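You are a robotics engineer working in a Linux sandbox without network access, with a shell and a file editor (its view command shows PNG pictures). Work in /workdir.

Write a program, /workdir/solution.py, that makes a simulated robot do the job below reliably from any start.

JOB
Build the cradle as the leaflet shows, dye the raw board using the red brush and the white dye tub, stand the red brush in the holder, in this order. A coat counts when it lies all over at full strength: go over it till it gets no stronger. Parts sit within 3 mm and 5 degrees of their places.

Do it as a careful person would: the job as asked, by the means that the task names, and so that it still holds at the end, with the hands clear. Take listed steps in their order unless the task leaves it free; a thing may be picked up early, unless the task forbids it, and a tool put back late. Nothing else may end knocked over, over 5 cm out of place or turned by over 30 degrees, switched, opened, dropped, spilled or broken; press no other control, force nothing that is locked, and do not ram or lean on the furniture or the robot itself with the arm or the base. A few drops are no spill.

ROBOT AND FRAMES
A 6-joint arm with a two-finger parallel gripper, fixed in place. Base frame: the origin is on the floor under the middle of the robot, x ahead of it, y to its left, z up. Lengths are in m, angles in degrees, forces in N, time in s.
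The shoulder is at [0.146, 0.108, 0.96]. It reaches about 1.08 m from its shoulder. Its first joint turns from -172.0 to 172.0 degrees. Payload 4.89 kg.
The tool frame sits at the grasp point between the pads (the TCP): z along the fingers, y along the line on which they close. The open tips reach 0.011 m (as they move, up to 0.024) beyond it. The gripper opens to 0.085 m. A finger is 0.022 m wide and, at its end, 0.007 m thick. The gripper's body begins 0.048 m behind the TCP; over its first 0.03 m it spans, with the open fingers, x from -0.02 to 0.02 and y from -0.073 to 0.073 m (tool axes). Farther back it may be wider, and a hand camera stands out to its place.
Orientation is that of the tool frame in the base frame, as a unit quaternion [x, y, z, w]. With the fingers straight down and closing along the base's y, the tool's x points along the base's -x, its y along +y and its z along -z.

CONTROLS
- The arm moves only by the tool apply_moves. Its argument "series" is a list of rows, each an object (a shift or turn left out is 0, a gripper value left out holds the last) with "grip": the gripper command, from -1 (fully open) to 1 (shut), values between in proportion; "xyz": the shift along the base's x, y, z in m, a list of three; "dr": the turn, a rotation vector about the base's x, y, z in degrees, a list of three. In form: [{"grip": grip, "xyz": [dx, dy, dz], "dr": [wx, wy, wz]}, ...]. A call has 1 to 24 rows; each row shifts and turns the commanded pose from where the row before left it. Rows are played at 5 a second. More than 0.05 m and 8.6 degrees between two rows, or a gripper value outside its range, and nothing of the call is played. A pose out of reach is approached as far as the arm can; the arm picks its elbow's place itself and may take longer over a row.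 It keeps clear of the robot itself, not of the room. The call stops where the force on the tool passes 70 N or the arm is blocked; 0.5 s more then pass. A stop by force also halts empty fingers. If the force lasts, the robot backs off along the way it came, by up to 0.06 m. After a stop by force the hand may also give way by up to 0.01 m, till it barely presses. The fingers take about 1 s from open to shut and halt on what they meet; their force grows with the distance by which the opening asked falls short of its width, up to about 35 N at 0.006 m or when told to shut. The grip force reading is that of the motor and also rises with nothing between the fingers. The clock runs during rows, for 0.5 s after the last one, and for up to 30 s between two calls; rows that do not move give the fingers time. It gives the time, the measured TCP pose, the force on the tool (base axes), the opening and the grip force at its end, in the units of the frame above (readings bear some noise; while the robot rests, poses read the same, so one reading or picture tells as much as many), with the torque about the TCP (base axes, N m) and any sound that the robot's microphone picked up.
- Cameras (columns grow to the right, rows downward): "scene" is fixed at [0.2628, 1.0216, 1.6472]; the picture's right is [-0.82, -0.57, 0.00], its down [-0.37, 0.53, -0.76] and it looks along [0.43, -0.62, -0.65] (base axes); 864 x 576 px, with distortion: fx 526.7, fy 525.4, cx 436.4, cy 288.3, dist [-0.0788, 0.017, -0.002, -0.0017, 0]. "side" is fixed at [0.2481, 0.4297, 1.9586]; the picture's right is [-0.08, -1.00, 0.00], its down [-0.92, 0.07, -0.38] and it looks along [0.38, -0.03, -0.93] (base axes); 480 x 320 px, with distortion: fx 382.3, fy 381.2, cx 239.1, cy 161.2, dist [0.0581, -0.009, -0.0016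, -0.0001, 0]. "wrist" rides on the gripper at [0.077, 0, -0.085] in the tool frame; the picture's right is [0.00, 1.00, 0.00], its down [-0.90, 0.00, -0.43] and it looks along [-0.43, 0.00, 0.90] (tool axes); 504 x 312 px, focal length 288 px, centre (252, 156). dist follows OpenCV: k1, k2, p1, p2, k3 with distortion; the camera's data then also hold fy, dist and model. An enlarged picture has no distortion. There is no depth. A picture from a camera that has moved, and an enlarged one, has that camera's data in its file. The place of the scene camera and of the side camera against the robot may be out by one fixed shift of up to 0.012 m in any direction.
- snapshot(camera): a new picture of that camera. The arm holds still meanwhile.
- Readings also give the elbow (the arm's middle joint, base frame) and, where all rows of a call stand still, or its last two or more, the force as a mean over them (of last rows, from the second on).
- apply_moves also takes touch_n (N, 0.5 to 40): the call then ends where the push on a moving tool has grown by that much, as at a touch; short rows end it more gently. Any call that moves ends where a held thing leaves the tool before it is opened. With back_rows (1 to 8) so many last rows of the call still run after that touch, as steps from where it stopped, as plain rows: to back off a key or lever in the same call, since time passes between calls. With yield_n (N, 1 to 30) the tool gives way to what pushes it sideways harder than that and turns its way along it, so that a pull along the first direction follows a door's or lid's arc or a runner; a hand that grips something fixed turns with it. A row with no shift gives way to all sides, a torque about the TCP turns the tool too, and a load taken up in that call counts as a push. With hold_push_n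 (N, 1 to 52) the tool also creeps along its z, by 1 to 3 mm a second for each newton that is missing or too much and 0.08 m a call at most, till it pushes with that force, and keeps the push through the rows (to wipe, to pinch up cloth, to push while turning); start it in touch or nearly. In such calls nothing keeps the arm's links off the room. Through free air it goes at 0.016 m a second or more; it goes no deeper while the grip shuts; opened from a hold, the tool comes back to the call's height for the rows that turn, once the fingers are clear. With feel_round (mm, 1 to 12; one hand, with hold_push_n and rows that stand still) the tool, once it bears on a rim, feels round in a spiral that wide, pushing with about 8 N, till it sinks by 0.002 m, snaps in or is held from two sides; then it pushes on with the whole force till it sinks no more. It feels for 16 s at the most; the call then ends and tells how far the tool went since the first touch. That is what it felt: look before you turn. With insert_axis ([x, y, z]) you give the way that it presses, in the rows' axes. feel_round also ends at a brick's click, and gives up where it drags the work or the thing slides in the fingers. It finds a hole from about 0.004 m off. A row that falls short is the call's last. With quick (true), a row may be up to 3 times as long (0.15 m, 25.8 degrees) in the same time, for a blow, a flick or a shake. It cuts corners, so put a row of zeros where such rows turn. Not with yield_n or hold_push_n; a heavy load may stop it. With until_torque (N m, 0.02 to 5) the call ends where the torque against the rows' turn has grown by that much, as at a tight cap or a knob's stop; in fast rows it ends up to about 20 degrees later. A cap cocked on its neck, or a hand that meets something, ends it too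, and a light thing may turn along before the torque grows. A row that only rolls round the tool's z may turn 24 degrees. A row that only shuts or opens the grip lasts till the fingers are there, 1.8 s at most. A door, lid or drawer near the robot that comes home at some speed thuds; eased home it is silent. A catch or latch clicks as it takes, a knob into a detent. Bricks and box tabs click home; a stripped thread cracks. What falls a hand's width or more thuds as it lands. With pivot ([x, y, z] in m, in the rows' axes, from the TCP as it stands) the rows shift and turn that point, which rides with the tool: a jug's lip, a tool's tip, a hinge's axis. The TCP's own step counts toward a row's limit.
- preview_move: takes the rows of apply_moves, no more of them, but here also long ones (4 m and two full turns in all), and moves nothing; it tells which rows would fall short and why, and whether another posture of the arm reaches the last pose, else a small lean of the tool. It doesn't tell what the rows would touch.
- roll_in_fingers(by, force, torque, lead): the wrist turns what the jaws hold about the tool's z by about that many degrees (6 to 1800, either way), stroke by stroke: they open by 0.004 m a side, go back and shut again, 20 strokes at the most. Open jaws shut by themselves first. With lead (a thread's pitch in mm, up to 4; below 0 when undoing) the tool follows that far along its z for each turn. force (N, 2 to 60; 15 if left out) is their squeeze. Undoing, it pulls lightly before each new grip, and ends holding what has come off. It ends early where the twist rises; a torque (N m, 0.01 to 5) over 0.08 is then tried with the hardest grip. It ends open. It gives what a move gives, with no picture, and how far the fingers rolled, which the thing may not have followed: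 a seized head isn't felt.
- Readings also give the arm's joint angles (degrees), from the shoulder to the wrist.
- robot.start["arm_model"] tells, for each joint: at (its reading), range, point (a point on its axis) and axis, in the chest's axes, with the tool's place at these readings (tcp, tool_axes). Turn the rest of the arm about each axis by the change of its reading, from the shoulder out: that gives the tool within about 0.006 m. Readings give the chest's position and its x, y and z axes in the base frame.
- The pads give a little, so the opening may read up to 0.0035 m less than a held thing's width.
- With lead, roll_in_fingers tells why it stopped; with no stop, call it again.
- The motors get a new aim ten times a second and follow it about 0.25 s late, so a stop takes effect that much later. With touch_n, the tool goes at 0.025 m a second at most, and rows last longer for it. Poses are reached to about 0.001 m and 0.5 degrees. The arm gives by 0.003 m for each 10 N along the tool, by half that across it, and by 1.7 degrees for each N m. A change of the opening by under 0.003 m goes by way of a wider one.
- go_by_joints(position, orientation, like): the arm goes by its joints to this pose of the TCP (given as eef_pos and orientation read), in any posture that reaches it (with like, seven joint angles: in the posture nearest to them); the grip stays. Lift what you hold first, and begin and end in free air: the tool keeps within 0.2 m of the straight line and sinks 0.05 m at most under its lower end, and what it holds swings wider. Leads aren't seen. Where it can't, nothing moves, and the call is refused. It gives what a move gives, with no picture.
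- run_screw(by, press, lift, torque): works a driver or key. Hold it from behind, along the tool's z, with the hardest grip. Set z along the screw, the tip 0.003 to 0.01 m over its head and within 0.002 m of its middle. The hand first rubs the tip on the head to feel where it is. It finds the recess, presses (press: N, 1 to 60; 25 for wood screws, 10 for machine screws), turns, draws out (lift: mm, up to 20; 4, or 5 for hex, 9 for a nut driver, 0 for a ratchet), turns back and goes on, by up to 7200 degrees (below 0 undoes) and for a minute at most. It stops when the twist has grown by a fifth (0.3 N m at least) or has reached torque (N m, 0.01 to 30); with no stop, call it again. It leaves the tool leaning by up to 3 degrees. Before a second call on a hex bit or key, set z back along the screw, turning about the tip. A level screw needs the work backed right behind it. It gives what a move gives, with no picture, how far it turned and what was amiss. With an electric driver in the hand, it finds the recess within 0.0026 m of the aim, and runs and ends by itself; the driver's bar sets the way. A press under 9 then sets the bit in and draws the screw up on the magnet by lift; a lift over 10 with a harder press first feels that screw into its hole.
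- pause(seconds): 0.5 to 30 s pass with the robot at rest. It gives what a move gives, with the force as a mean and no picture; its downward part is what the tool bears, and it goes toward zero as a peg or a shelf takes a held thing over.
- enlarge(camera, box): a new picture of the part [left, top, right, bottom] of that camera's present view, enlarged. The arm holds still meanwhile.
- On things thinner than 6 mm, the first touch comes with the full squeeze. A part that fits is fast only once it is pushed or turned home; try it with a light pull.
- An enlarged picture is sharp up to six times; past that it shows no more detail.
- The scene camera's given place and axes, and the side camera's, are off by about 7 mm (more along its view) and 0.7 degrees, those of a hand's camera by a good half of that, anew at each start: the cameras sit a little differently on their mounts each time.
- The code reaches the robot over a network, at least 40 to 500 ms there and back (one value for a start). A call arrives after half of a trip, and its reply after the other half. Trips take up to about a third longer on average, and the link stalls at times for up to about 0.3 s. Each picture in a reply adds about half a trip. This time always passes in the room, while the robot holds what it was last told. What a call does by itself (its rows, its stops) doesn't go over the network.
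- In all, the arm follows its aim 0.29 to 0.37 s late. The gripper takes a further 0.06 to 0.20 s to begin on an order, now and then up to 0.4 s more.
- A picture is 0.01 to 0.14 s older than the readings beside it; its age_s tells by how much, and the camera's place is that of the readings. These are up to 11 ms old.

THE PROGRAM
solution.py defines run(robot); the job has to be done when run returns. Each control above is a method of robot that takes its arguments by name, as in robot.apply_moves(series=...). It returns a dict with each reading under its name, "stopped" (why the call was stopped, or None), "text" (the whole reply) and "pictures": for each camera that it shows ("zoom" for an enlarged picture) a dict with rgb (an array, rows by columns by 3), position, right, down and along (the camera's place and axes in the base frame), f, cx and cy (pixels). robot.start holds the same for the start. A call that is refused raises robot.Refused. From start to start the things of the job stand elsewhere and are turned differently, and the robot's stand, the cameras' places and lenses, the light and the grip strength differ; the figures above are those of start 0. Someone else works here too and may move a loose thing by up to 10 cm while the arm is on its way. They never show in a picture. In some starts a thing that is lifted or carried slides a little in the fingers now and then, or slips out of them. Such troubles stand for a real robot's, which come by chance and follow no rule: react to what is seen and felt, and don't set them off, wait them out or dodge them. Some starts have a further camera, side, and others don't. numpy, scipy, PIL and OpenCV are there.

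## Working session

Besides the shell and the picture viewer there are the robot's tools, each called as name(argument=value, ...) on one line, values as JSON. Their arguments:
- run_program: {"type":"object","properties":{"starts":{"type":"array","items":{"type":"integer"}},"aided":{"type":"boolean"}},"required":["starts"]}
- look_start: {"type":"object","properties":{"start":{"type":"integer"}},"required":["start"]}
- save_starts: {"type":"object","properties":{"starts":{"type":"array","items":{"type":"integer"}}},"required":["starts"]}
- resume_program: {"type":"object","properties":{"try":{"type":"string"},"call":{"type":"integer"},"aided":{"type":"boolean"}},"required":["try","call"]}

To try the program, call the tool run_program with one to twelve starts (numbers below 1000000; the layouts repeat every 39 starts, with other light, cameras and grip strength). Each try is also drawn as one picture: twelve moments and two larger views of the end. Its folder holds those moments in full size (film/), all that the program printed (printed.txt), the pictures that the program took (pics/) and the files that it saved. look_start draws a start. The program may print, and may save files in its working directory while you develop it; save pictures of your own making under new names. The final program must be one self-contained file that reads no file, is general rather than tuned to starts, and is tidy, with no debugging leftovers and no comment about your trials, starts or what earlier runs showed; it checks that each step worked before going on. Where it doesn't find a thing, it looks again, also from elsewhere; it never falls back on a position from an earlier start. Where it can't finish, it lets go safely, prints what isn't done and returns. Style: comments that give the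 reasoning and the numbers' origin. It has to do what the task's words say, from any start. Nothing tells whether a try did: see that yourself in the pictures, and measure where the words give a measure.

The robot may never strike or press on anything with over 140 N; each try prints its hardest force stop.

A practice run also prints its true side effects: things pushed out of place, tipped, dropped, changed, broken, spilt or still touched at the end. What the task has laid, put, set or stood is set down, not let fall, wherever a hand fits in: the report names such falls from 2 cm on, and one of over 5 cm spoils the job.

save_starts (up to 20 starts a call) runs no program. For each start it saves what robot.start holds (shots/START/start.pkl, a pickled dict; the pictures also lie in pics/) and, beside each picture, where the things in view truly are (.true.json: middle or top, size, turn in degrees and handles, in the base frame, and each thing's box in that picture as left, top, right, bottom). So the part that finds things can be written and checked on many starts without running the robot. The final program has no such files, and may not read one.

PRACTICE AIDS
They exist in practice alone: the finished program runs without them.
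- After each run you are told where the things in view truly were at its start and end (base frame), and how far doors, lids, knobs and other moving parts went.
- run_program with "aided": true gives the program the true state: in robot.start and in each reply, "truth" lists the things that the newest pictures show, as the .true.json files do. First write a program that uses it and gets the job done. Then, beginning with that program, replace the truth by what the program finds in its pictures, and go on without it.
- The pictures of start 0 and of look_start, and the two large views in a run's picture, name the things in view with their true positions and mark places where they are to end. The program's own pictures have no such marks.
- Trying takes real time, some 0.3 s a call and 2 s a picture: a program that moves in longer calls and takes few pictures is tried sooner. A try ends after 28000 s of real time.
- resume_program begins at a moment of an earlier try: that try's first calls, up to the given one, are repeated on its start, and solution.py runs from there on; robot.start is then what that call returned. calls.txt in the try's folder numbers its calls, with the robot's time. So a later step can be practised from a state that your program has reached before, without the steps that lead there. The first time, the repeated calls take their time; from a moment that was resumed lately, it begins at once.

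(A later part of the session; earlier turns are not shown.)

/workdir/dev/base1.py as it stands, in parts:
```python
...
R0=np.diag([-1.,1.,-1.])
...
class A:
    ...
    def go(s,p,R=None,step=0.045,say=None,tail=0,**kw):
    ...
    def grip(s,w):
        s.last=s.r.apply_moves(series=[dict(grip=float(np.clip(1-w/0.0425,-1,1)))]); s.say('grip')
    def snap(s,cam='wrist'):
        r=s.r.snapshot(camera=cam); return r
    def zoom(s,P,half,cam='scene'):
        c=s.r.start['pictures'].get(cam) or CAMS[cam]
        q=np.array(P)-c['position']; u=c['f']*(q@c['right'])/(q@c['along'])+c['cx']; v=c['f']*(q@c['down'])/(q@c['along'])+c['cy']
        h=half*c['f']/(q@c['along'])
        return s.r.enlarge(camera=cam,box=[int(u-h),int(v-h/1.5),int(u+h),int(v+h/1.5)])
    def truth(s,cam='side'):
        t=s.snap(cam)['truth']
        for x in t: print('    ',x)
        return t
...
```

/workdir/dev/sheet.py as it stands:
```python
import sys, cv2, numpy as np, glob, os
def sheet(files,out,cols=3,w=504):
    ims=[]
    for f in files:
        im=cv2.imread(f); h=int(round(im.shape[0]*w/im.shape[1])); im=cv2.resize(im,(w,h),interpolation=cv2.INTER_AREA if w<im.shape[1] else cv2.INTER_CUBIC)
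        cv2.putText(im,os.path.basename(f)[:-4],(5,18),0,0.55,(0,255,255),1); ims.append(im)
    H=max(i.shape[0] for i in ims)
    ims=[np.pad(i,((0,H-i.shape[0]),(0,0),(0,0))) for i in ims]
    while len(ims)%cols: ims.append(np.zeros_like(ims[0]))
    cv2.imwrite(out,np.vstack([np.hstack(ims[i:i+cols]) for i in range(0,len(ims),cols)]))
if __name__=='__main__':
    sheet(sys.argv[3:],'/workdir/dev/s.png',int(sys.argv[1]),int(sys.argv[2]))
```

View /workdir/dev/s.png

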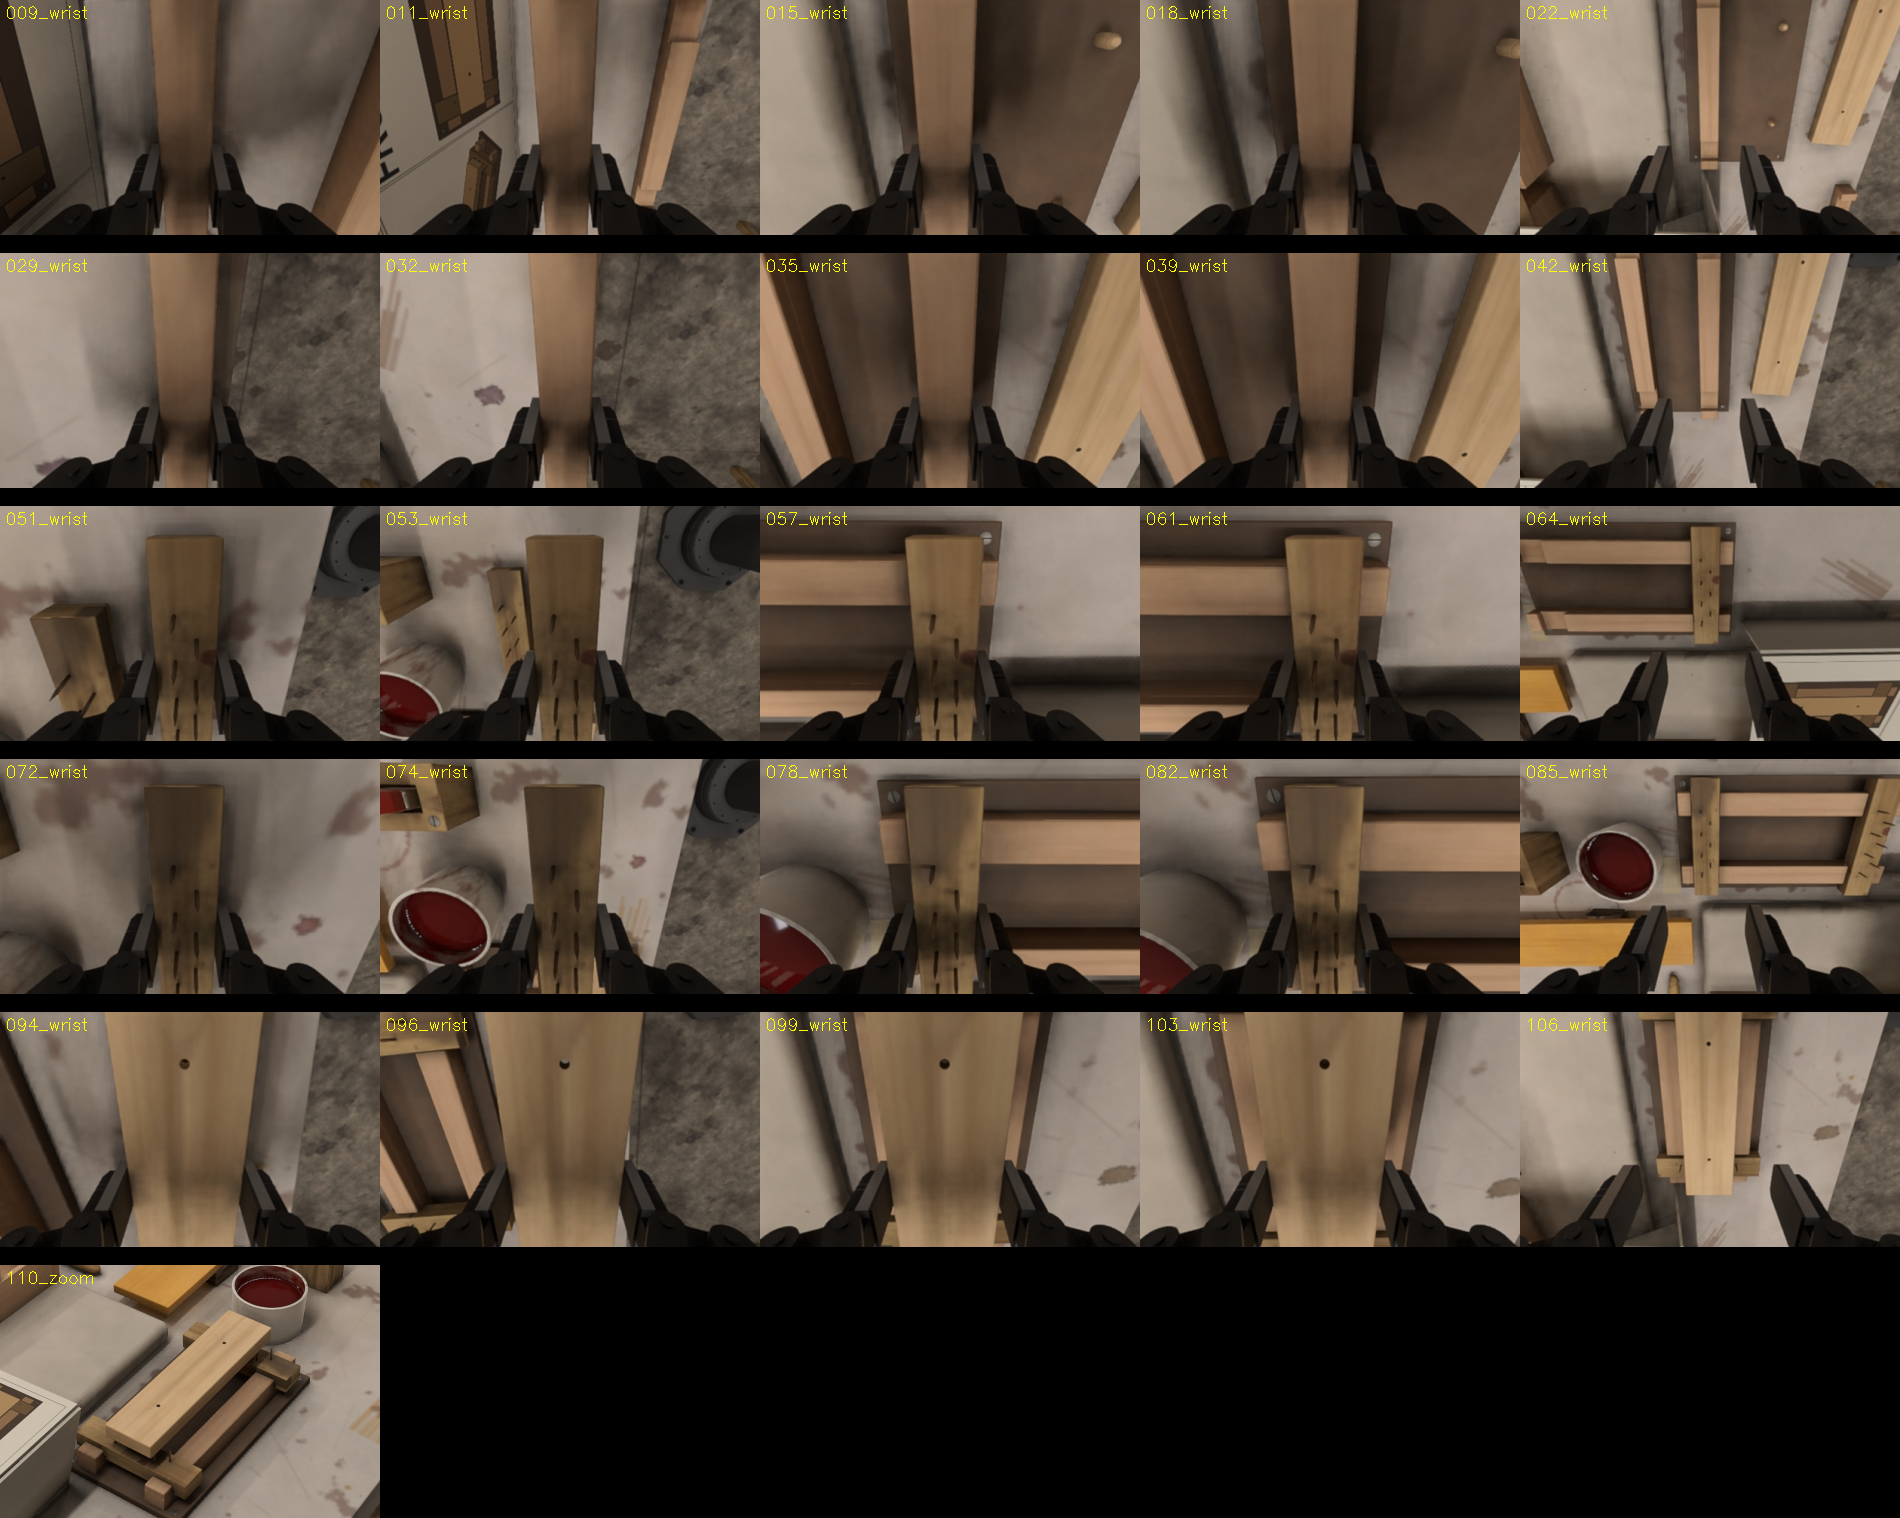

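```bash
cd /workdir; cat dev/base1.py > solution.py; cat >> solution.py <<'EOF'
def run(robot):
    a=A(robot); a.Rc=R0
    PL=np.array([0.7545,0.290])
    a.go([0.778,-0.015,1.03],R0); a.grip(0.04)
    a.go([0.778,-0.015,0.945],step=0.02,say='down'); a.grip(0); a.snap()
    a.go([0.778,-0.015,1.03],step=0.01,say='up',tail=2); a.snap()
    a.zoom([0.778,-0.015,0.95],0.12); a.zoom([0.778,-0.015,1.10],0.2)
    L=0.945-0.804
    a.go([0.777,0.097,1.03],say='over tub')
    for z in (0.84,0.83,0.82,0.812):
        a.go([0.777,0.097,z+L],step=0.01,say='dip %.3f'%z,tail=3)
    a.snap(); a.zoom([0.777,0.097,0.86],0.1)
    a.go([0.777,0.097,1.03],step=0.01,tail=2,say='out'); a.zoom([0.777,0.097,0.90],0.1); a.snap()
    a.go([PL[0],0.21,1.03],say='over board')
    for z in (0.878,0.875,0.872,0.870,0.868,0.866):
        a.go([PL[0],0.21,z+L],step=0.003,tail=6,say='press %.3f'%z)
    a.zoom([PL[0],0.22,0.89],0.08); a.snap()
    a.go([PL[0],0.21,0.869+L])
    a.go([PL[0],0.28,0.869+L],step=0.01,say='stroke');a.zoom([PL[0],0.28,0.89],0.08)
    a.go([PL[0],0.38,0.869+L],step=0.01,say='stroke')
    a.go([PL[0],0.38,0.89+L],step=0.01)
    a.go([PL[0],0.19,0.89+L]); a.snap()
    a.zoom([*PL,0.87],0.14)
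    a.truth()
EOF
```

```text
(no output)
```

resume_program(try="007_start0", call=89, aided=true)

```text
start 0: the program ran to its end; ended at 166 s after 37 calls; force stops 0; side effects: np brush is still touched; picture: runs/008_start0/film.png
truly, at the start (base frame, m): notched bearer middle [0.573, 0.597, 0.812], turned 92.0 degrees; short nail bar middle [0.613, 0.009, 0.818], turned 0.0 degrees; notched bearer middle [0.67, 0.578, 0.812], turned -86.0 degrees; short nail bar middle [0.667, 0.042, 0.818], turned 1.0 degrees; raw board middle [0.615, 0.274, 0.808], turned -95.0 degrees; red brush middle [0.778, -0.015, 0.886], turned -90.0 degrees; white dye tub middle [0.777, 0.097, 0.828], turned -91.0 degrees; holder top [0.778, -0.015, 0.804], turned -90.0 degrees
truly, at the end (base frame, m): notched bearer middle [0.713, 0.29, 0.821], turned 90.0 degrees; short nail bar middle [0.755, 0.386, 0.838], turned -90.0 degrees; notched bearer middle [0.797, 0.29, 0.821], turned -90.0 degrees; short nail bar middle [0.754, 0.196, 0.838], turned -90.0 degrees; raw board middle [0.754, 0.291, 0.864], turned -90.0 degrees; red brush middle [0.755, 0.192, 0.971], turned -90.0 degrees; white dye tub middle [0.777, 0.097, 0.828], turned -91.0 degrees; holder top [0.778, -0.015, 0.804], turned -90.0 degrees; dyed maple slat middle [0.91, -0.095, 0.828], turned -90.0 degrees; small pigeonhole drawer middle [1.09, 0.298, 0.857], turned -1.0 degrees
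0.812 [0.7798, 0.098, 0.9535] F [1.0, 0.0, -0.4] [-0.01, 0.03, 0.0] w 0.0118 34.2 t 136.9 
out [0.7789, 0.0968, 1.0299] F [0.7, -0.2, -0.7] [0.0, 0.02, 0.03] w 0.0118 34.5 t 140.0 
over board [0.7574, 0.2106, 1.0311] F [-0.3, -0.6, -0.8] [-0.02, -0.01, 0.02] w 0.0118 35.3 t 141.8 
press 0.878 [0.7557, 0.2114, 1.0189] F [0.4, -0.4, -0.6] [0.01, 0.02, 0.01] w 0.0118 34.9 t 144.5 
press 0.875 [0.7542, 0.2117, 1.0156] F [0.7, 0.3, -0.4] [0.0, -0.01, 0.01] w 0.0118 34.5 t 146.6 
press 0.872 [0.755, 0.2108, 1.0126] F [0.5, 0.0, -1.0] [0.0, -0.01, 0.04] w 0.0118 35.0 t 149.0 
press 0.870 [0.7561, 0.2104, 1.0116] F [-0.2, 0.4, 2.8] [-0.05, 0.06, -0.03] w 0.0118 35.2 t 151.1 
press 0.868 [0.7558, 0.2109, 1.0116] F [-0.5, -0.5, 5.0] [-0.11, 0.07, 0.04] w 0.0118 35.2 t 153.3 
press 0.866 [0.7563, 0.2103, 1.0115] F [-1.2, -0.5, 9.6] [-0.01, 0.12, 0.02] w 0.0118 34.7 t 155.4 
stroke [0.7545, 0.2805, 1.0116] F [-0.7, -1.2, 3.6] [-0.27, 0.01, 0.03] w 0.0118 34.9 t 159.0 
stroke [0.7549, 0.3807, 1.0119] F [-1.9, -2.9, 4.7] [-0.26, 0.01, -0.03] w 0.0118 35.0 t 161.9 
     {'name': 'notched bearer', 'centre': [0.713, 0.29, 0.821], 'size': [0.25, 0.024, 0.024], 'yaw': 90.0, 'tilt': 0, 'foot_top_z': [0.809, 0.833]}
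     {'name': 'short nail bar', 'centre': [0.755, 0.386, 0.838], 'size': [0.03, 0.136, 0.036], 'yaw': -90.0, 'tilt': 0, 'foot_top_z': [0.82, 0.856]}
     {'name': 'notched bearer', 'centre': [0.797, 0.29, 0.821], 'size': [0.25, 0.024, 0.024], 'yaw': -90.0, 'tilt': 0, 'foot_top_z': [0.809, 0.833]}
     {'name': 'short nail bar', 'centre': [0.754, 0.196, 0.838], 'size': [0.03, 0.136, 0.036], 'yaw': -90.0, 'tilt': 0, 'foot_top_z': [0.82, 0.856]}
     {'name': 'raw board', 'centre': [0.754, 0.291, 0.864], 'size': [0.224, 0.056, 0.017], 'yaw': -90.0, 'tilt': 0, 'foot_top_z': [0.856, 0.873]}
     {'name': 'red brush', 'centre': [0.755, 0.192, 0.971], 'size': [0.012, 0.028, 0.165], 'yaw': -90.0, 'tilt': 0, 'foot_top_z': [0.889, 1.054]}
     {'name': 'white dye tub', 'centre': [0.777, 0.097, 0.828], 'size': [0.088, 0.086, 0.056], 'yaw': -91.0, 'tilt': 0, 'foot_top_z': [0.8, 0.856]}
     {'name': 'holder', 'top': [0.778, -0.015, 0.804], 'size': [0.017, 0.033], 'yaw': -90.0}
     {'name': 'dyed maple slat', 'centre': [0.91, -0.095, 0.828], 'size': [0.54, 0.08, 0.012], 'yaw': -90.0, 'tilt': 0, 'foot_top_z': [0.822, 0.834]}
     {'name': 'small pigeonhole drawer', 'centre': [1.09, 0.298, 0.857], 'size': [0.16, 0.2, 0.053], 'yaw': -1.0, 'tilt': 0, 'foot_top_z': [0.831, 0.884]}
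```

```bash
cd /workdir; d=$(ls -d runs/* | tail -1); echo $d; grep -v -E "^(chest|elbow|joint|ft_|gripper_w|grasp_f|orient|eef|clock)" $d/printed.txt | cut -c1-200 | head -24;  python3 dev/sheet.py 3 640 $(ls $d/pics/*.png | grep -v -E "000_|side" | tail -12)
```

```text
runs/008_start0
grip [0.7773, -0.0166, 1.0319] F [-0.3, -0.1, 0.5] [-0.01, 0.0, -0.03] w 0.0402 0.0 t 121.2 
down [0.7788, -0.017, 0.9432] F [0.2, -0.8, -0.4] [0.0, -0.04, -0.02] w 0.0402 0.0 t 122.9 
grip [0.7787, -0.0169, 0.943] F [0.1, 0.6, 0.8] [0.03, -0.02, 0.01] w 0.0118 34.6 t 124.7 
up [0.7784, -0.0142, 1.0289] F [-0.3, 0.0, 0.7] [-0.01, -0.02, -0.05] w 0.0118 34.6 t 127.8 
over tub [0.7787, 0.0989, 1.0322] F [-0.6, -0.4, -0.2] [-0.02, -0.02, 0.0] w 0.0118 35.0 t 129.6 
dip 0.840 [0.7786, 0.0983, 0.9815] F [-1.0, 0.7, -1.2] [0.04, 0.02, 0.0] w 0.0118 34.7 t 131.9 
dip 0.830 [0.7789, 0.0974, 0.9726] F [0.5, -0.3, -0.3] [-0.02, -0.02, 0.02] w 0.0118 35.0 t 133.6 
dip 0.820 [0.7796, 0.0979, 0.9624] F [-0.1, -0.7, 0.0] [0.02, 0.0, -0.01] w 0.0118 35.2 t 135.3 
dip 0.812 [0.7798, 0.098, 0.9535] F [1.0, 0.0, -0.4] [-0.01, 0.03, 0.0] w 0.0118 34.2 t 136.9 
out [0.7789, 0.0968, 1.0299] F [0.7, -0.2, -0.7] [0.0, 0.02, 0.03] w 0.0118 34.5 t 140.0 
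over board [0.7574, 0.2106, 1.0311] F [-0.3, -0.6, -0.8] [-0.02, -0.01, 0.02] w 0.0118 35.3 t 141.8 
press 0.878 [0.7557, 0.2114, 1.0189] F [0.4, -0.4, -0.6] [0.01, 0.02, 0.01] w 0.0118 34.9 t 144.5 
press 0.875 [0.7542, 0.2117, 1.0156] F [0.7, 0.3, -0.4] [0.0, -0.01, 0.01] w 0.0118 34.5 t 146.6 
press 0.872 [0.755, 0.2108, 1.0126] F [0.5, 0.0, -1.0] [0.0, -0.01, 0.04] w 0.0118 35.0 t 149.0 
press 0.870 [0.7561, 0.2104, 1.0116] F [-0.2, 0.4, 2.8] [-0.05, 0.06, -0.03] w 0.0118 35.2 t 151.1 
press 0.868 [0.7558, 0.2109, 1.0116] F [-0.5, -0.5, 5.0] [-0.11, 0.07, 0.04] w 0.0118 35.2 t 153.3 
press 0.866 [0.7563, 0.2103, 1.0115] F [-1.2, -0.5, 9.6] [-0.01, 0.12, 0.02] w 0.0118 34.7 t 155.4 
stroke [0.7545, 0.2805, 1.0116] F [-0.7, -1.2, 3.6] [-0.27, 0.01, 0.03] w 0.0118 34.9 t 159.0 
stroke [0.7549, 0.3807, 1.0119] F [-1.9, -2.9, 4.7] [-0.26, 0.01, -0.03] w 0.0118 35.0 t 161.9 
     {'name': 'notched bearer', 'centre': [0.713, 0.29, 0.821], 'size': [0.25, 0.024, 0.024], 'yaw': 90.0, 'tilt': 0, 'foot_top_z': [0.809, 0.833]}
     {'name': 'short nail bar', 'centre': [0.755, 0.386, 0.838], 'size': [0.03, 0.136, 0.036], 'yaw': -90.0, 'tilt': 0, 'foot_top_z': [0.82, 0.856]}
     {'name': 'notched bearer', 'centre': [0.797, 0.29, 0.821], 'size': [0.25, 0.024, 0.024], 'yaw': -90.0, 'tilt': 0, 'foot_top_z': [0.809, 0.833]}
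     {'name': 'short nail bar', 'centre': [0.754, 0.196, 0.838], 'size': [0.03, 0.136, 0.036], 'yaw': -90.0, 'tilt': 0, 'foot_top_z': [0.82, 0.856]}
     {'name': 'raw board', 'centre': [0.754, 0.291, 0.864], 'size': [0.224, 0.056, 0.017], 'yaw': -90.0, 'tilt': 0, 'foot_top_z': [0.856, 0.873]}
```

View /workdir/dev/s.png

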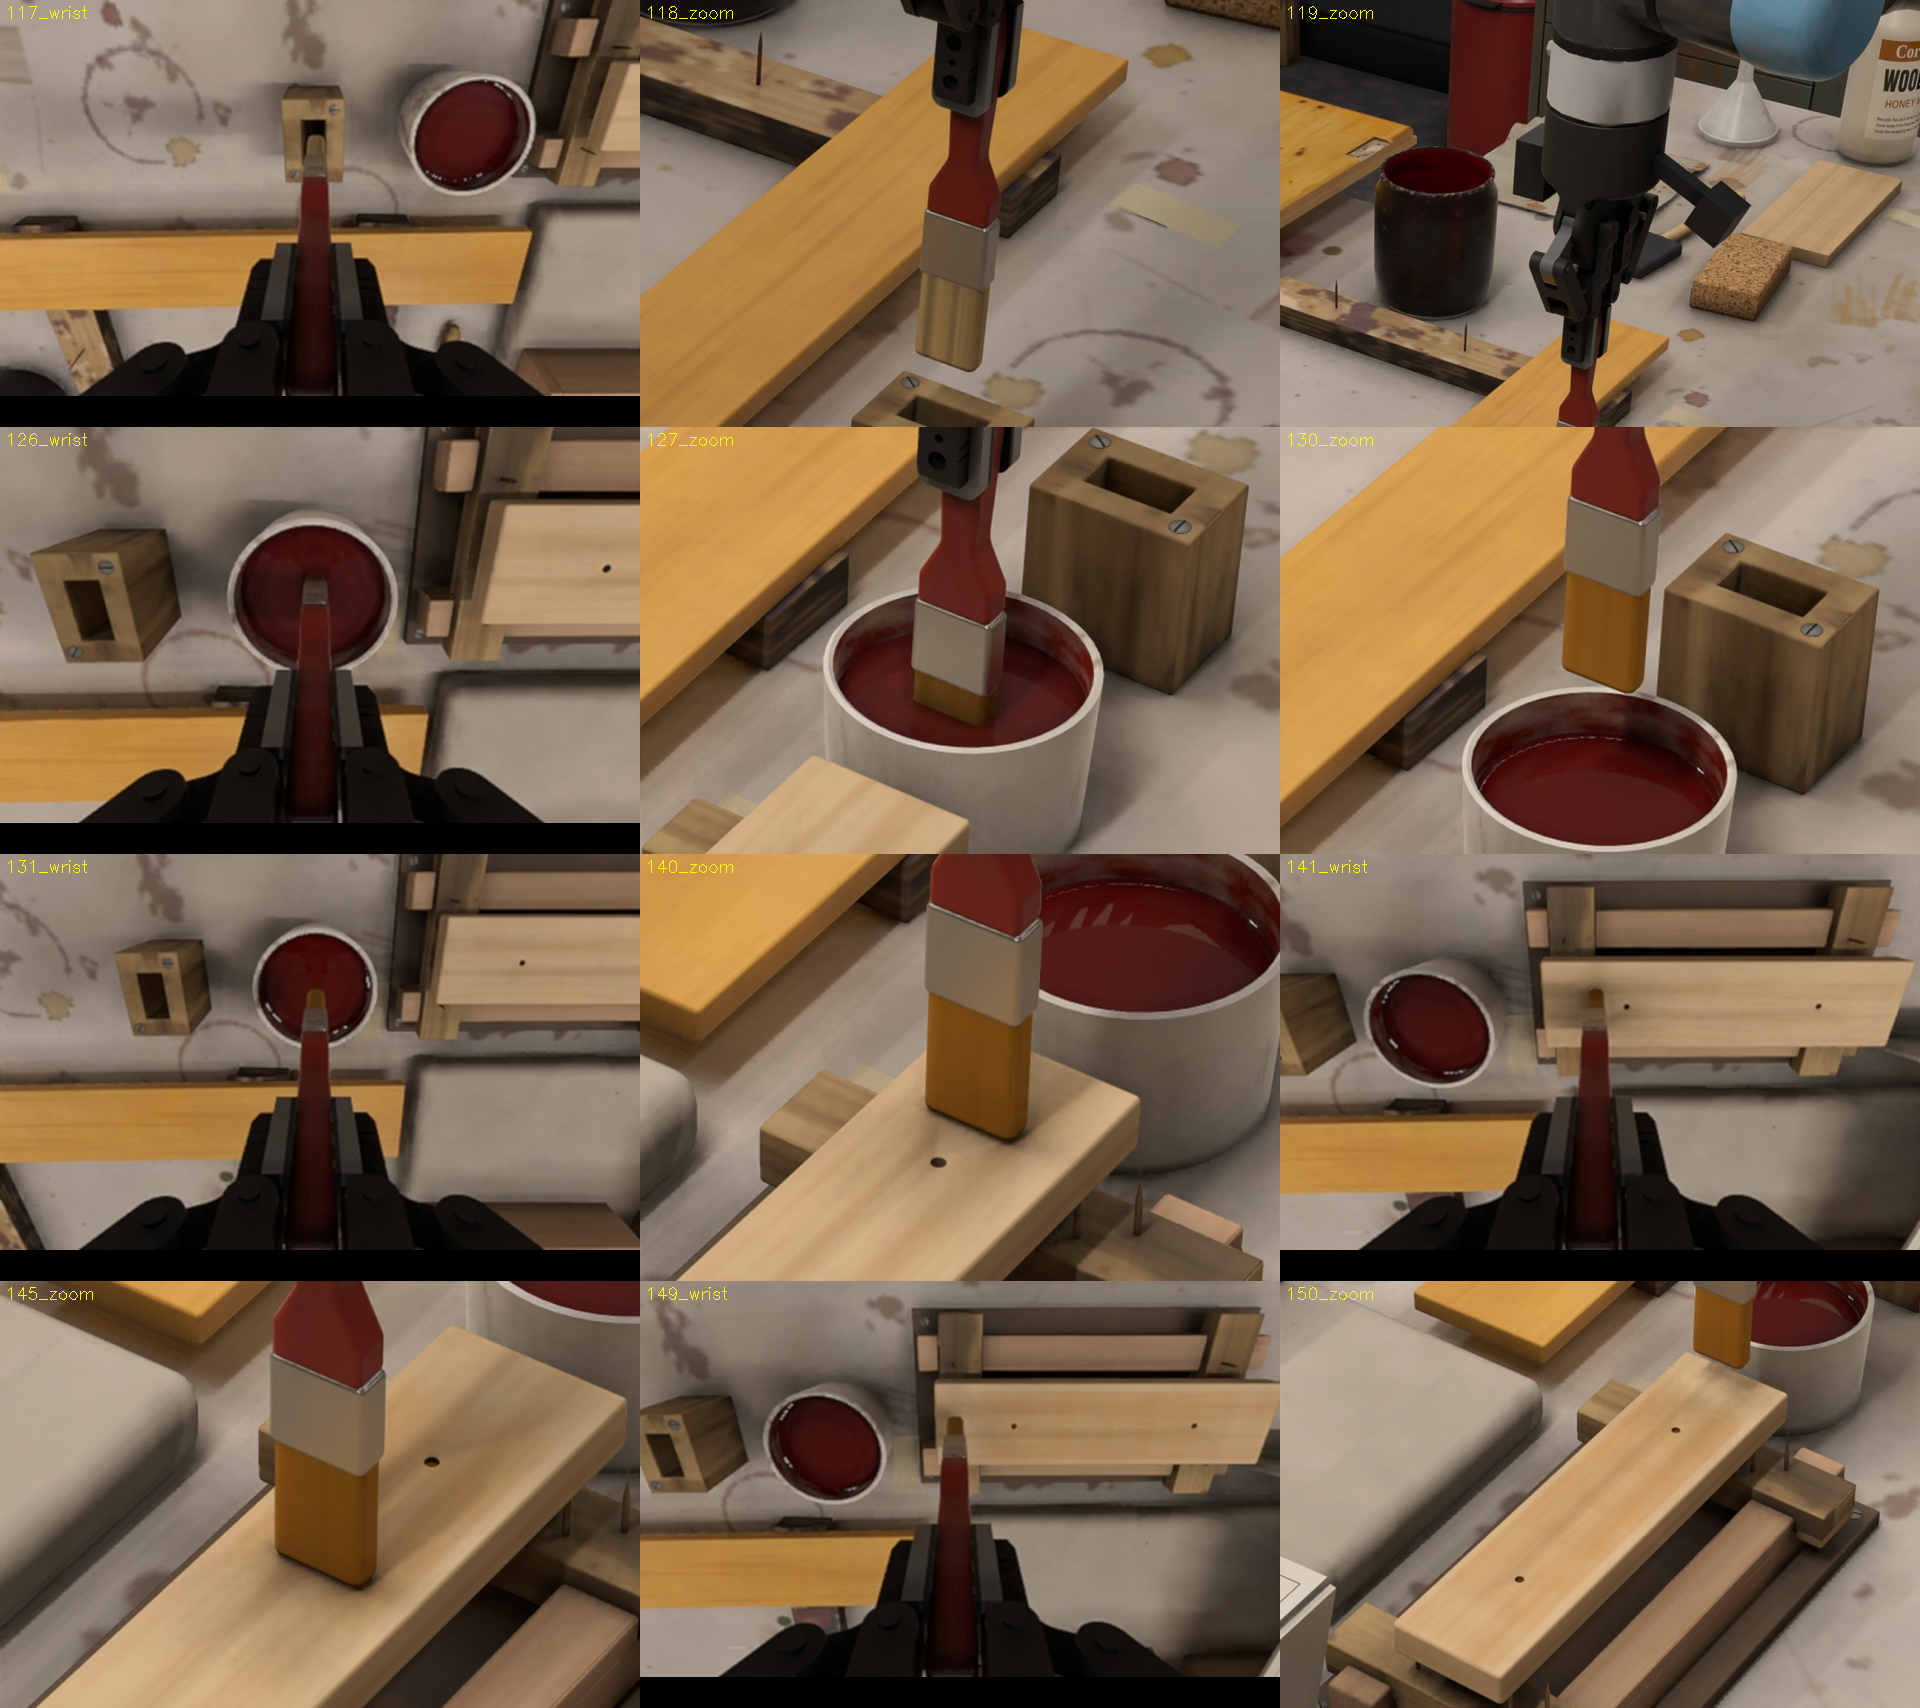

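```bash
cd /workdir; grep -n "" runs/008_start0/calls.txt | sed -n '88,112p' | cut -c1-60 | tr '\n' ';'; cat dev/base1.py > solution.py; cat >> solution.py <<'EOF'
def run(robot):
    a=A(robot); a.Rc=R0
    PL=np.array([0.7545,0.290])
    a.go([0.778,-0.015,1.03],R0); a.grip(0.04)
    a.go([0.778,-0.015,0.945],step=0.02,say='down'); a.grip(0)
    a.go([0.778,-0.015,1.03],step=0.01,say='up',tail=2)
    ZB=1.012
    def dip():
        a.go([a.c[0],a.c[1],1.03]); a.go([0.777,0.097,1.03]); a.go([0.777,0.097,0.955],step=0.02,tail=3); a.go([0.777,0.097,1.03],step=0.02)
    def pic():
        a.go([a.c[0],a.c[1],1.03]); a.go([0.777,0.097,1.03],tail=1); a.zoom([PL[0],0.25,0.87],0.17,'side')
    def stroke(x,y0,y1,step,d=0.0015):
        a.go([x,y0,1.03]); a.go([x,y0,ZB-d],step=0.01); a.go([x,y1,ZB-d],step=step,say='stroke')
    pic()
    for k in range(6):
        dip()
        stroke(PL[0]-0.016,0.19,0.39,0.01)
        pic()
    dip()
    for k in range(6):
        stroke(PL[0]+0.016,0.19,0.39,0.02)
        pic()
    a.zoom([*PL,0.87],0.14)
    a.truth()
EOF
```

```text
88:88 114.7 s snapshot;89:89 117.9 s apply_moves;90:90 119.9 s apply_moves;91:91 121.2 s apply_moves;92:92 122.9 s apply_moves;93:93 124.7 s apply_moves;94:94 124.8 s snapshot;95:95 127.8 s apply_moves;96:96 127.9 s snapshot;97:97 128.0 s enlarge;98:98 128.2 s enlarge;99:99 129.6 s apply_moves;100:100 131.9 s apply_moves;101:101 133.6 s apply_moves;102:102 135.3 s apply_moves;103:103 136.9 s apply_moves;104:104 137.0 s snapshot;105:105 137.1 s enlarge;106:106 140.0 s apply_moves;107:107 140.1 s enlarge;108:108 140.3 s snapshot;109:109 141.8 s apply_moves;110:110 144.5 s apply_moves;111:111 146.6 s apply_moves;112:112 149.0 s apply_moves;
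```

resume_program(try="007_start0", call=89, aided=true)

```text
start 0: the program ran to its end; ended at 287 s after 110 calls; force stops 0; side effects: np brush is still touched; picture: runs/009_start0/film.png
truly, at the start (base frame, m): notched bearer middle [0.573, 0.597, 0.812], turned 92.0 degrees; short nail bar middle [0.613, 0.009, 0.818], turned 0.0 degrees; notched bearer middle [0.67, 0.578, 0.812], turned -86.0 degrees; short nail bar middle [0.667, 0.042, 0.818], turned 1.0 degrees; raw board middle [0.615, 0.274, 0.808], turned -95.0 degrees; red brush middle [0.778, -0.015, 0.886], turned -90.0 degrees; white dye tub middle [0.777, 0.097, 0.828], turned -91.0 degrees; holder top [0.778, -0.015, 0.804], turned -90.0 degrees
truly, at the end (base frame, m): notched bearer middle [0.713, 0.29, 0.821], turned 90.0 degrees; short nail bar middle [0.755, 0.386, 0.838], turned -90.0 degrees; notched bearer middle [0.797, 0.29, 0.821], turned -90.0 degrees; short nail bar middle [0.754, 0.196, 0.838], turned -90.0 degrees; raw board middle [0.754, 0.292, 0.864], turned -90.0 degrees; red brush middle [0.776, 0.097, 0.971], turned -90.0 degrees; white dye tub middle [0.777, 0.097, 0.828], turned -91.0 degrees; holder top [0.778, -0.015, 0.804], turned -90.0 degrees; dyed maple slat middle [0.91, -0.095, 0.828], turned -90.0 degrees; small pigeonhole drawer middle [1.09, 0.298, 0.857], turned -1.0 degrees
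5.1 t 144.9 
stroke [0.7395, 0.3908, 1.0122] F [-0.2, -1.5, 2.3] [-0.16, -0.02, -0.02] w 0.0118 34.9 t 160.9 
stroke [0.7401, 0.389, 1.0121] F [0.3, -1.1, 5.1] [-0.33, -0.06, -0.02] w 0.0118 35.2 t 177.3 
stroke [0.7395, 0.3897, 1.0123] F [0.7, -2.1, 5.0] [-0.28, -0.04, 0.01] w 0.0118 34.8 t 193.6 
stroke [0.7407, 0.3888, 1.0124] F [0.5, -2.1, 3.2] [-0.19, -0.04, -0.03] w 0.0118 34.9 t 209.7 
stroke [0.7396, 0.3898, 1.0125] F [0.2, -1.0, 2.3] [-0.18, -0.07, -0.01] w 0.0118 34.8 t 225.8 
stroke [0.7732, 0.3877, 1.0121] F [0.1, -1.5, 4.6] [-0.32, -0.06, 0.01] w 0.0118 34.7 t 239.9 
stroke [0.7722, 0.3881, 1.0124] F [-0.4, -1.3, 4.9] [-0.25, -0.05, -0.05] w 0.0118 34.8 t 248.5 
stroke [0.7719, 0.3882, 1.0122] F [-0.6, -1.8, 5.1] [-0.27, -0.05, -0.06] w 0.0118 34.9 t 257.1 
stroke [0.772, 0.3858, 1.0122] F [0.7, -1.7, 3.3] [-0.25, -0.06, 0.01] w 0.0118 35.0 t 265.7 
stroke [0.7712, 0.3864, 1.0123] F [-0.4, -1.8, 4.3] [-0.3, -0.06, -0.04] w 0.0118 35.0 t 274.4 
stroke [0.7725, 0.3852, 1.0124] F [0.3, -1.7, 3.8] [-0.26, -0.07, -0.04] w 0.0118 34.7 t 283.1 
     {'name': 'notched bearer', 'centre': [0.713, 0.29, 0.821], 'size': [0.25, 0.024, 0.024], 'yaw': 90.0, 'tilt': 0, 'foot_top_z': [0.809, 0.833]}
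     {'name': 'short nail bar', 'centre': [0.755, 0.386, 0.838], 'size': [0.03, 0.136, 0.036], 'yaw': -90.0, 'tilt': 0, 'foot_top_z': [0.82, 0.856]}
     {'name': 'notched bearer', 'centre': [0.797, 0.29, 0.821], 'size': [0.25, 0.024, 0.024], 'yaw': -90.0, 'tilt': 0, 'foot_top_z': [0.809, 0.833]}
     {'name': 'short nail bar', 'centre': [0.754, 0.196, 0.838], 'size': [0.03, 0.136, 0.036], 'yaw': -90.0, 'tilt': 0, 'foot_top_z': [0.82, 0.856]}
     {'name': 'raw board', 'centre': [0.754, 0.292, 0.864], 'size': [0.224, 0.056, 0.017], 'yaw': -90.0, 'tilt': 0, 'foot_top_z': [0.856, 0.873]}
     {'name': 'red brush', 'centre': [0.776, 0.097, 0.971], 'size': [0.012, 0.028, 0.165], 'yaw': -90.0, 'tilt': 1, 'foot_top_z': [0.889, 1.054]}
     {'name': 'white dye tub', 'centre': [0.777, 0.097, 0.828], 'size': [0.088, 0.086, 0.056], 'yaw': -91.0, 'tilt': 0, 'foot_top_z': [0.8, 0.856]}
     {'name': 'holder', 'top': [0.778, -0.015, 0.804], 'size': [0.017, 0.033], 'yaw': -90.0}
     {'name': 'dyed maple slat', 'centre': [0.91, -0.095, 0.828], 'size': [0.54, 0.08, 0.012], 'yaw': -90.0, 'tilt': 0, 'foot_top_z': [0.822, 0.834]}
     {'name': 'small pigeonhole drawer', 'centre': [1.09, 0.298, 0.857], 'size': [0.16, 0.2, 0.053], 'yaw': -1.0, 'tilt': 0, 'foot_top_z': [0.831, 0.884]}
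```

```bash
cd /workdir; d=$(ls -d runs/* | tail -1); echo $d; python3 dev/sheet.py 4 480 $(ls $d/pics/*zoom.png | tail -14)
```

```text
runs/009_start0
```

View /workdir/dev/s.png

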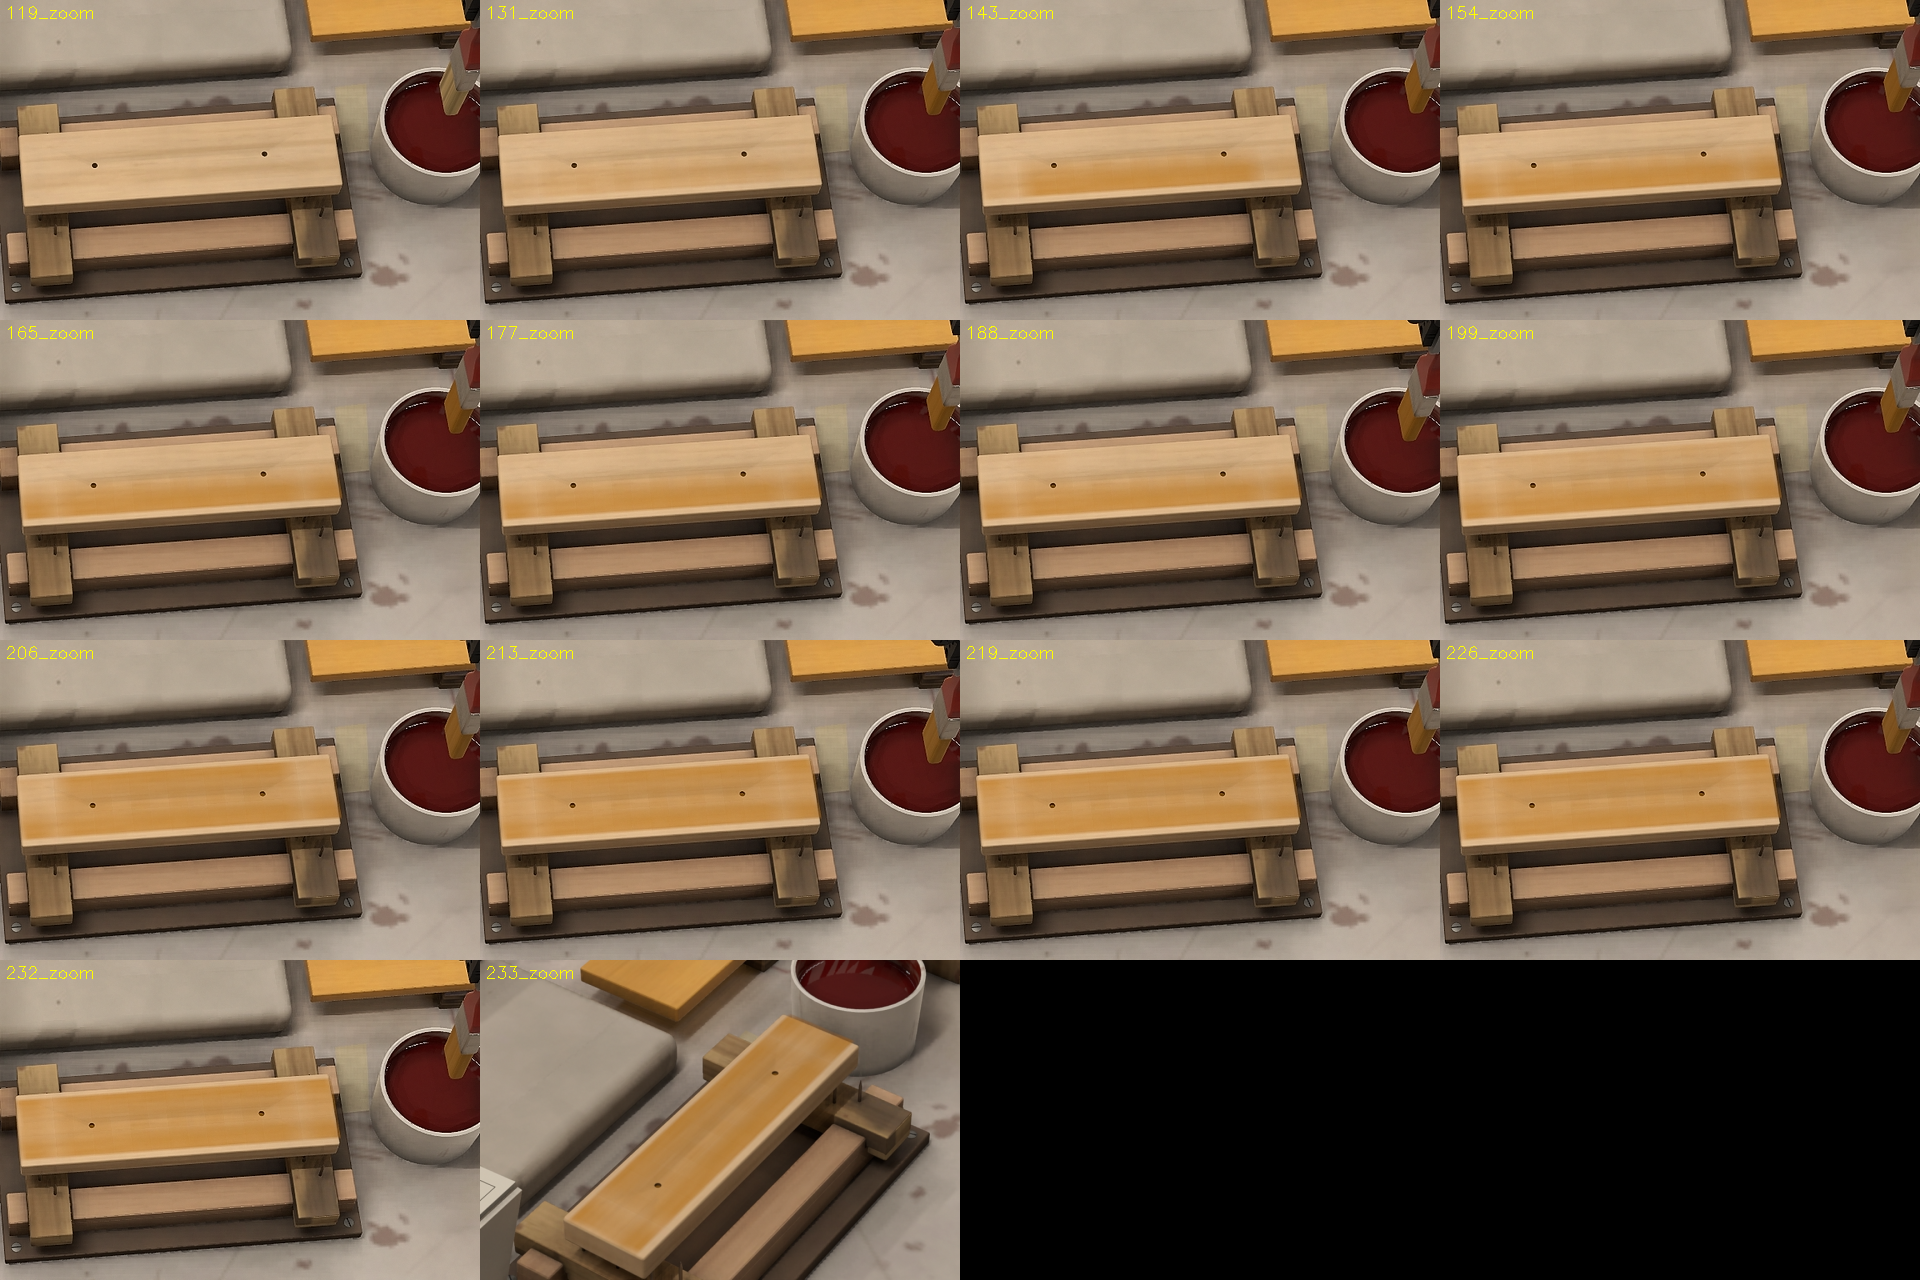

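```bash
cd /workdir; cat > dev/coat.py <<'EOF'
import sys,glob,cv2,numpy as np
fs=sorted(glob.glob('runs/009_start0/pics/*zoom.png'))[-14:-1]
src=np.float32([[20,136],[333,115],[341,186],[24,208]])
dst=np.float32([[0,0],[224,0],[224,56],[0,56]])*3+15
H=cv2.getPerspectiveTransform(src,dst)
out=[]
for f in fs:
    im=cv2.warpPerspective(cv2.imread(f).astype(np.float32),H,(224*3+30,56*3+30),flags=cv2.INTER_LINEAR)
    r=cv2.GaussianBlur(im[:,:,0],(0,0),1.5)/cv2.GaussianBlur(im[:,:,2],(0,0),1.5)
    if not out: r0=r
    print(f[-12:], 'near',np.round(r[15+3*44,15+3*np.array([6,16,26,36,60,112,160,190,200,210,218])],2),'far',np.round(r[15+3*12,15+3*np.array([6,16,26,36,60,112,160,190,200,210,218])],2))
    out.append(cv2.applyColorMap(np.clip((0.72-r)/0.45*255,0,255).astype(np.uint8),cv2.COLORMAP_TURBO))
out.append(out[0]*0)
cv2.imwrite('dev/s.png',np.vstack([np.hstack(out[i:i+2]) for i in range(0,14,2)]))
EOF
python3 dev/coat.py
```

```text
119_zoom.png near [0.64 0.62 0.63 0.63 0.63 0.62 0.62 0.62 0.62 0.62 0.63] far [0.64 0.64 0.64 0.64 0.64 0.62 0.61 0.62 0.62 0.62 0.63]
131_zoom.png near [0.58 0.57 0.58 0.55 0.53 0.52 0.52 0.53 0.57 0.57 0.57] far [0.64 0.64 0.64 0.64 0.64 0.62 0.61 0.62 0.62 0.62 0.62]
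143_zoom.png near [0.53 0.53 0.53 0.39 0.36 0.35 0.35 0.41 0.54 0.51 0.52] far [0.64 0.64 0.64 0.64 0.64 0.62 0.61 0.62 0.61 0.62 0.63]
154_zoom.png near [0.36 0.39 0.45 0.37 0.36 0.35 0.35 0.38 0.44 0.36 0.35] far [0.64 0.63 0.64 0.64 0.63 0.62 0.61 0.62 0.61 0.62 0.63]
165_zoom.png near [0.36 0.4  0.45 0.37 0.37 0.35 0.35 0.38 0.44 0.36 0.34] far [0.64 0.64 0.64 0.64 0.63 0.62 0.61 0.62 0.61 0.62 0.63]
177_zoom.png near [0.36 0.4  0.45 0.37 0.36 0.35 0.35 0.38 0.44 0.36 0.34] far [0.64 0.63 0.64 0.64 0.63 0.62 0.61 0.62 0.61 0.62 0.63]
188_zoom.png near [0.36 0.39 0.45 0.37 0.36 0.35 0.35 0.38 0.44 0.36 0.35] far [0.64 0.64 0.62 0.6  0.62 0.62 0.61 0.62 0.61 0.62 0.63]
199_zoom.png near [0.36 0.4  0.45 0.37 0.36 0.35 0.35 0.38 0.44 0.36 0.35] far [0.59 0.59 0.59 0.57 0.55 0.53 0.52 0.54 0.56 0.54 0.55]
206_zoom.png near [0.36 0.4  0.45 0.37 0.36 0.35 0.35 0.38 0.44 0.36 0.35] far [0.57 0.58 0.53 0.42 0.4  0.39 0.37 0.45 0.55 0.53 0.53]
213_zoom.png near [0.36 0.4  0.45 0.37 0.36 0.35 0.35 0.39 0.44 0.36 0.35] far [0.43 0.47 0.48 0.41 0.4  0.39 0.37 0.42 0.45 0.38 0.38]
219_zoom.png near [0.36 0.4  0.44 0.36 0.36 0.34 0.36 0.39 0.44 0.36 0.34] far [0.4  0.45 0.47 0.41 0.4  0.39 0.37 0.42 0.45 0.38 0.38]
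226_zoom.png near [0.36 0.4  0.44 0.37 0.36 0.35 0.36 0.39 0.44 0.36 0.34] far [0.4  0.45 0.47 0.41 0.4  0.39 0.37 0.42 0.45 0.38 0.38]
232_zoom.png near [0.36 0.41 0.44 0.36 0.36 0.35 0.36 0.39 0.44 0.35 0.35] far [0.4  0.45 0.47 0.41 0.39 0.39 0.37 0.42 0.45 0.38 0.38]
```

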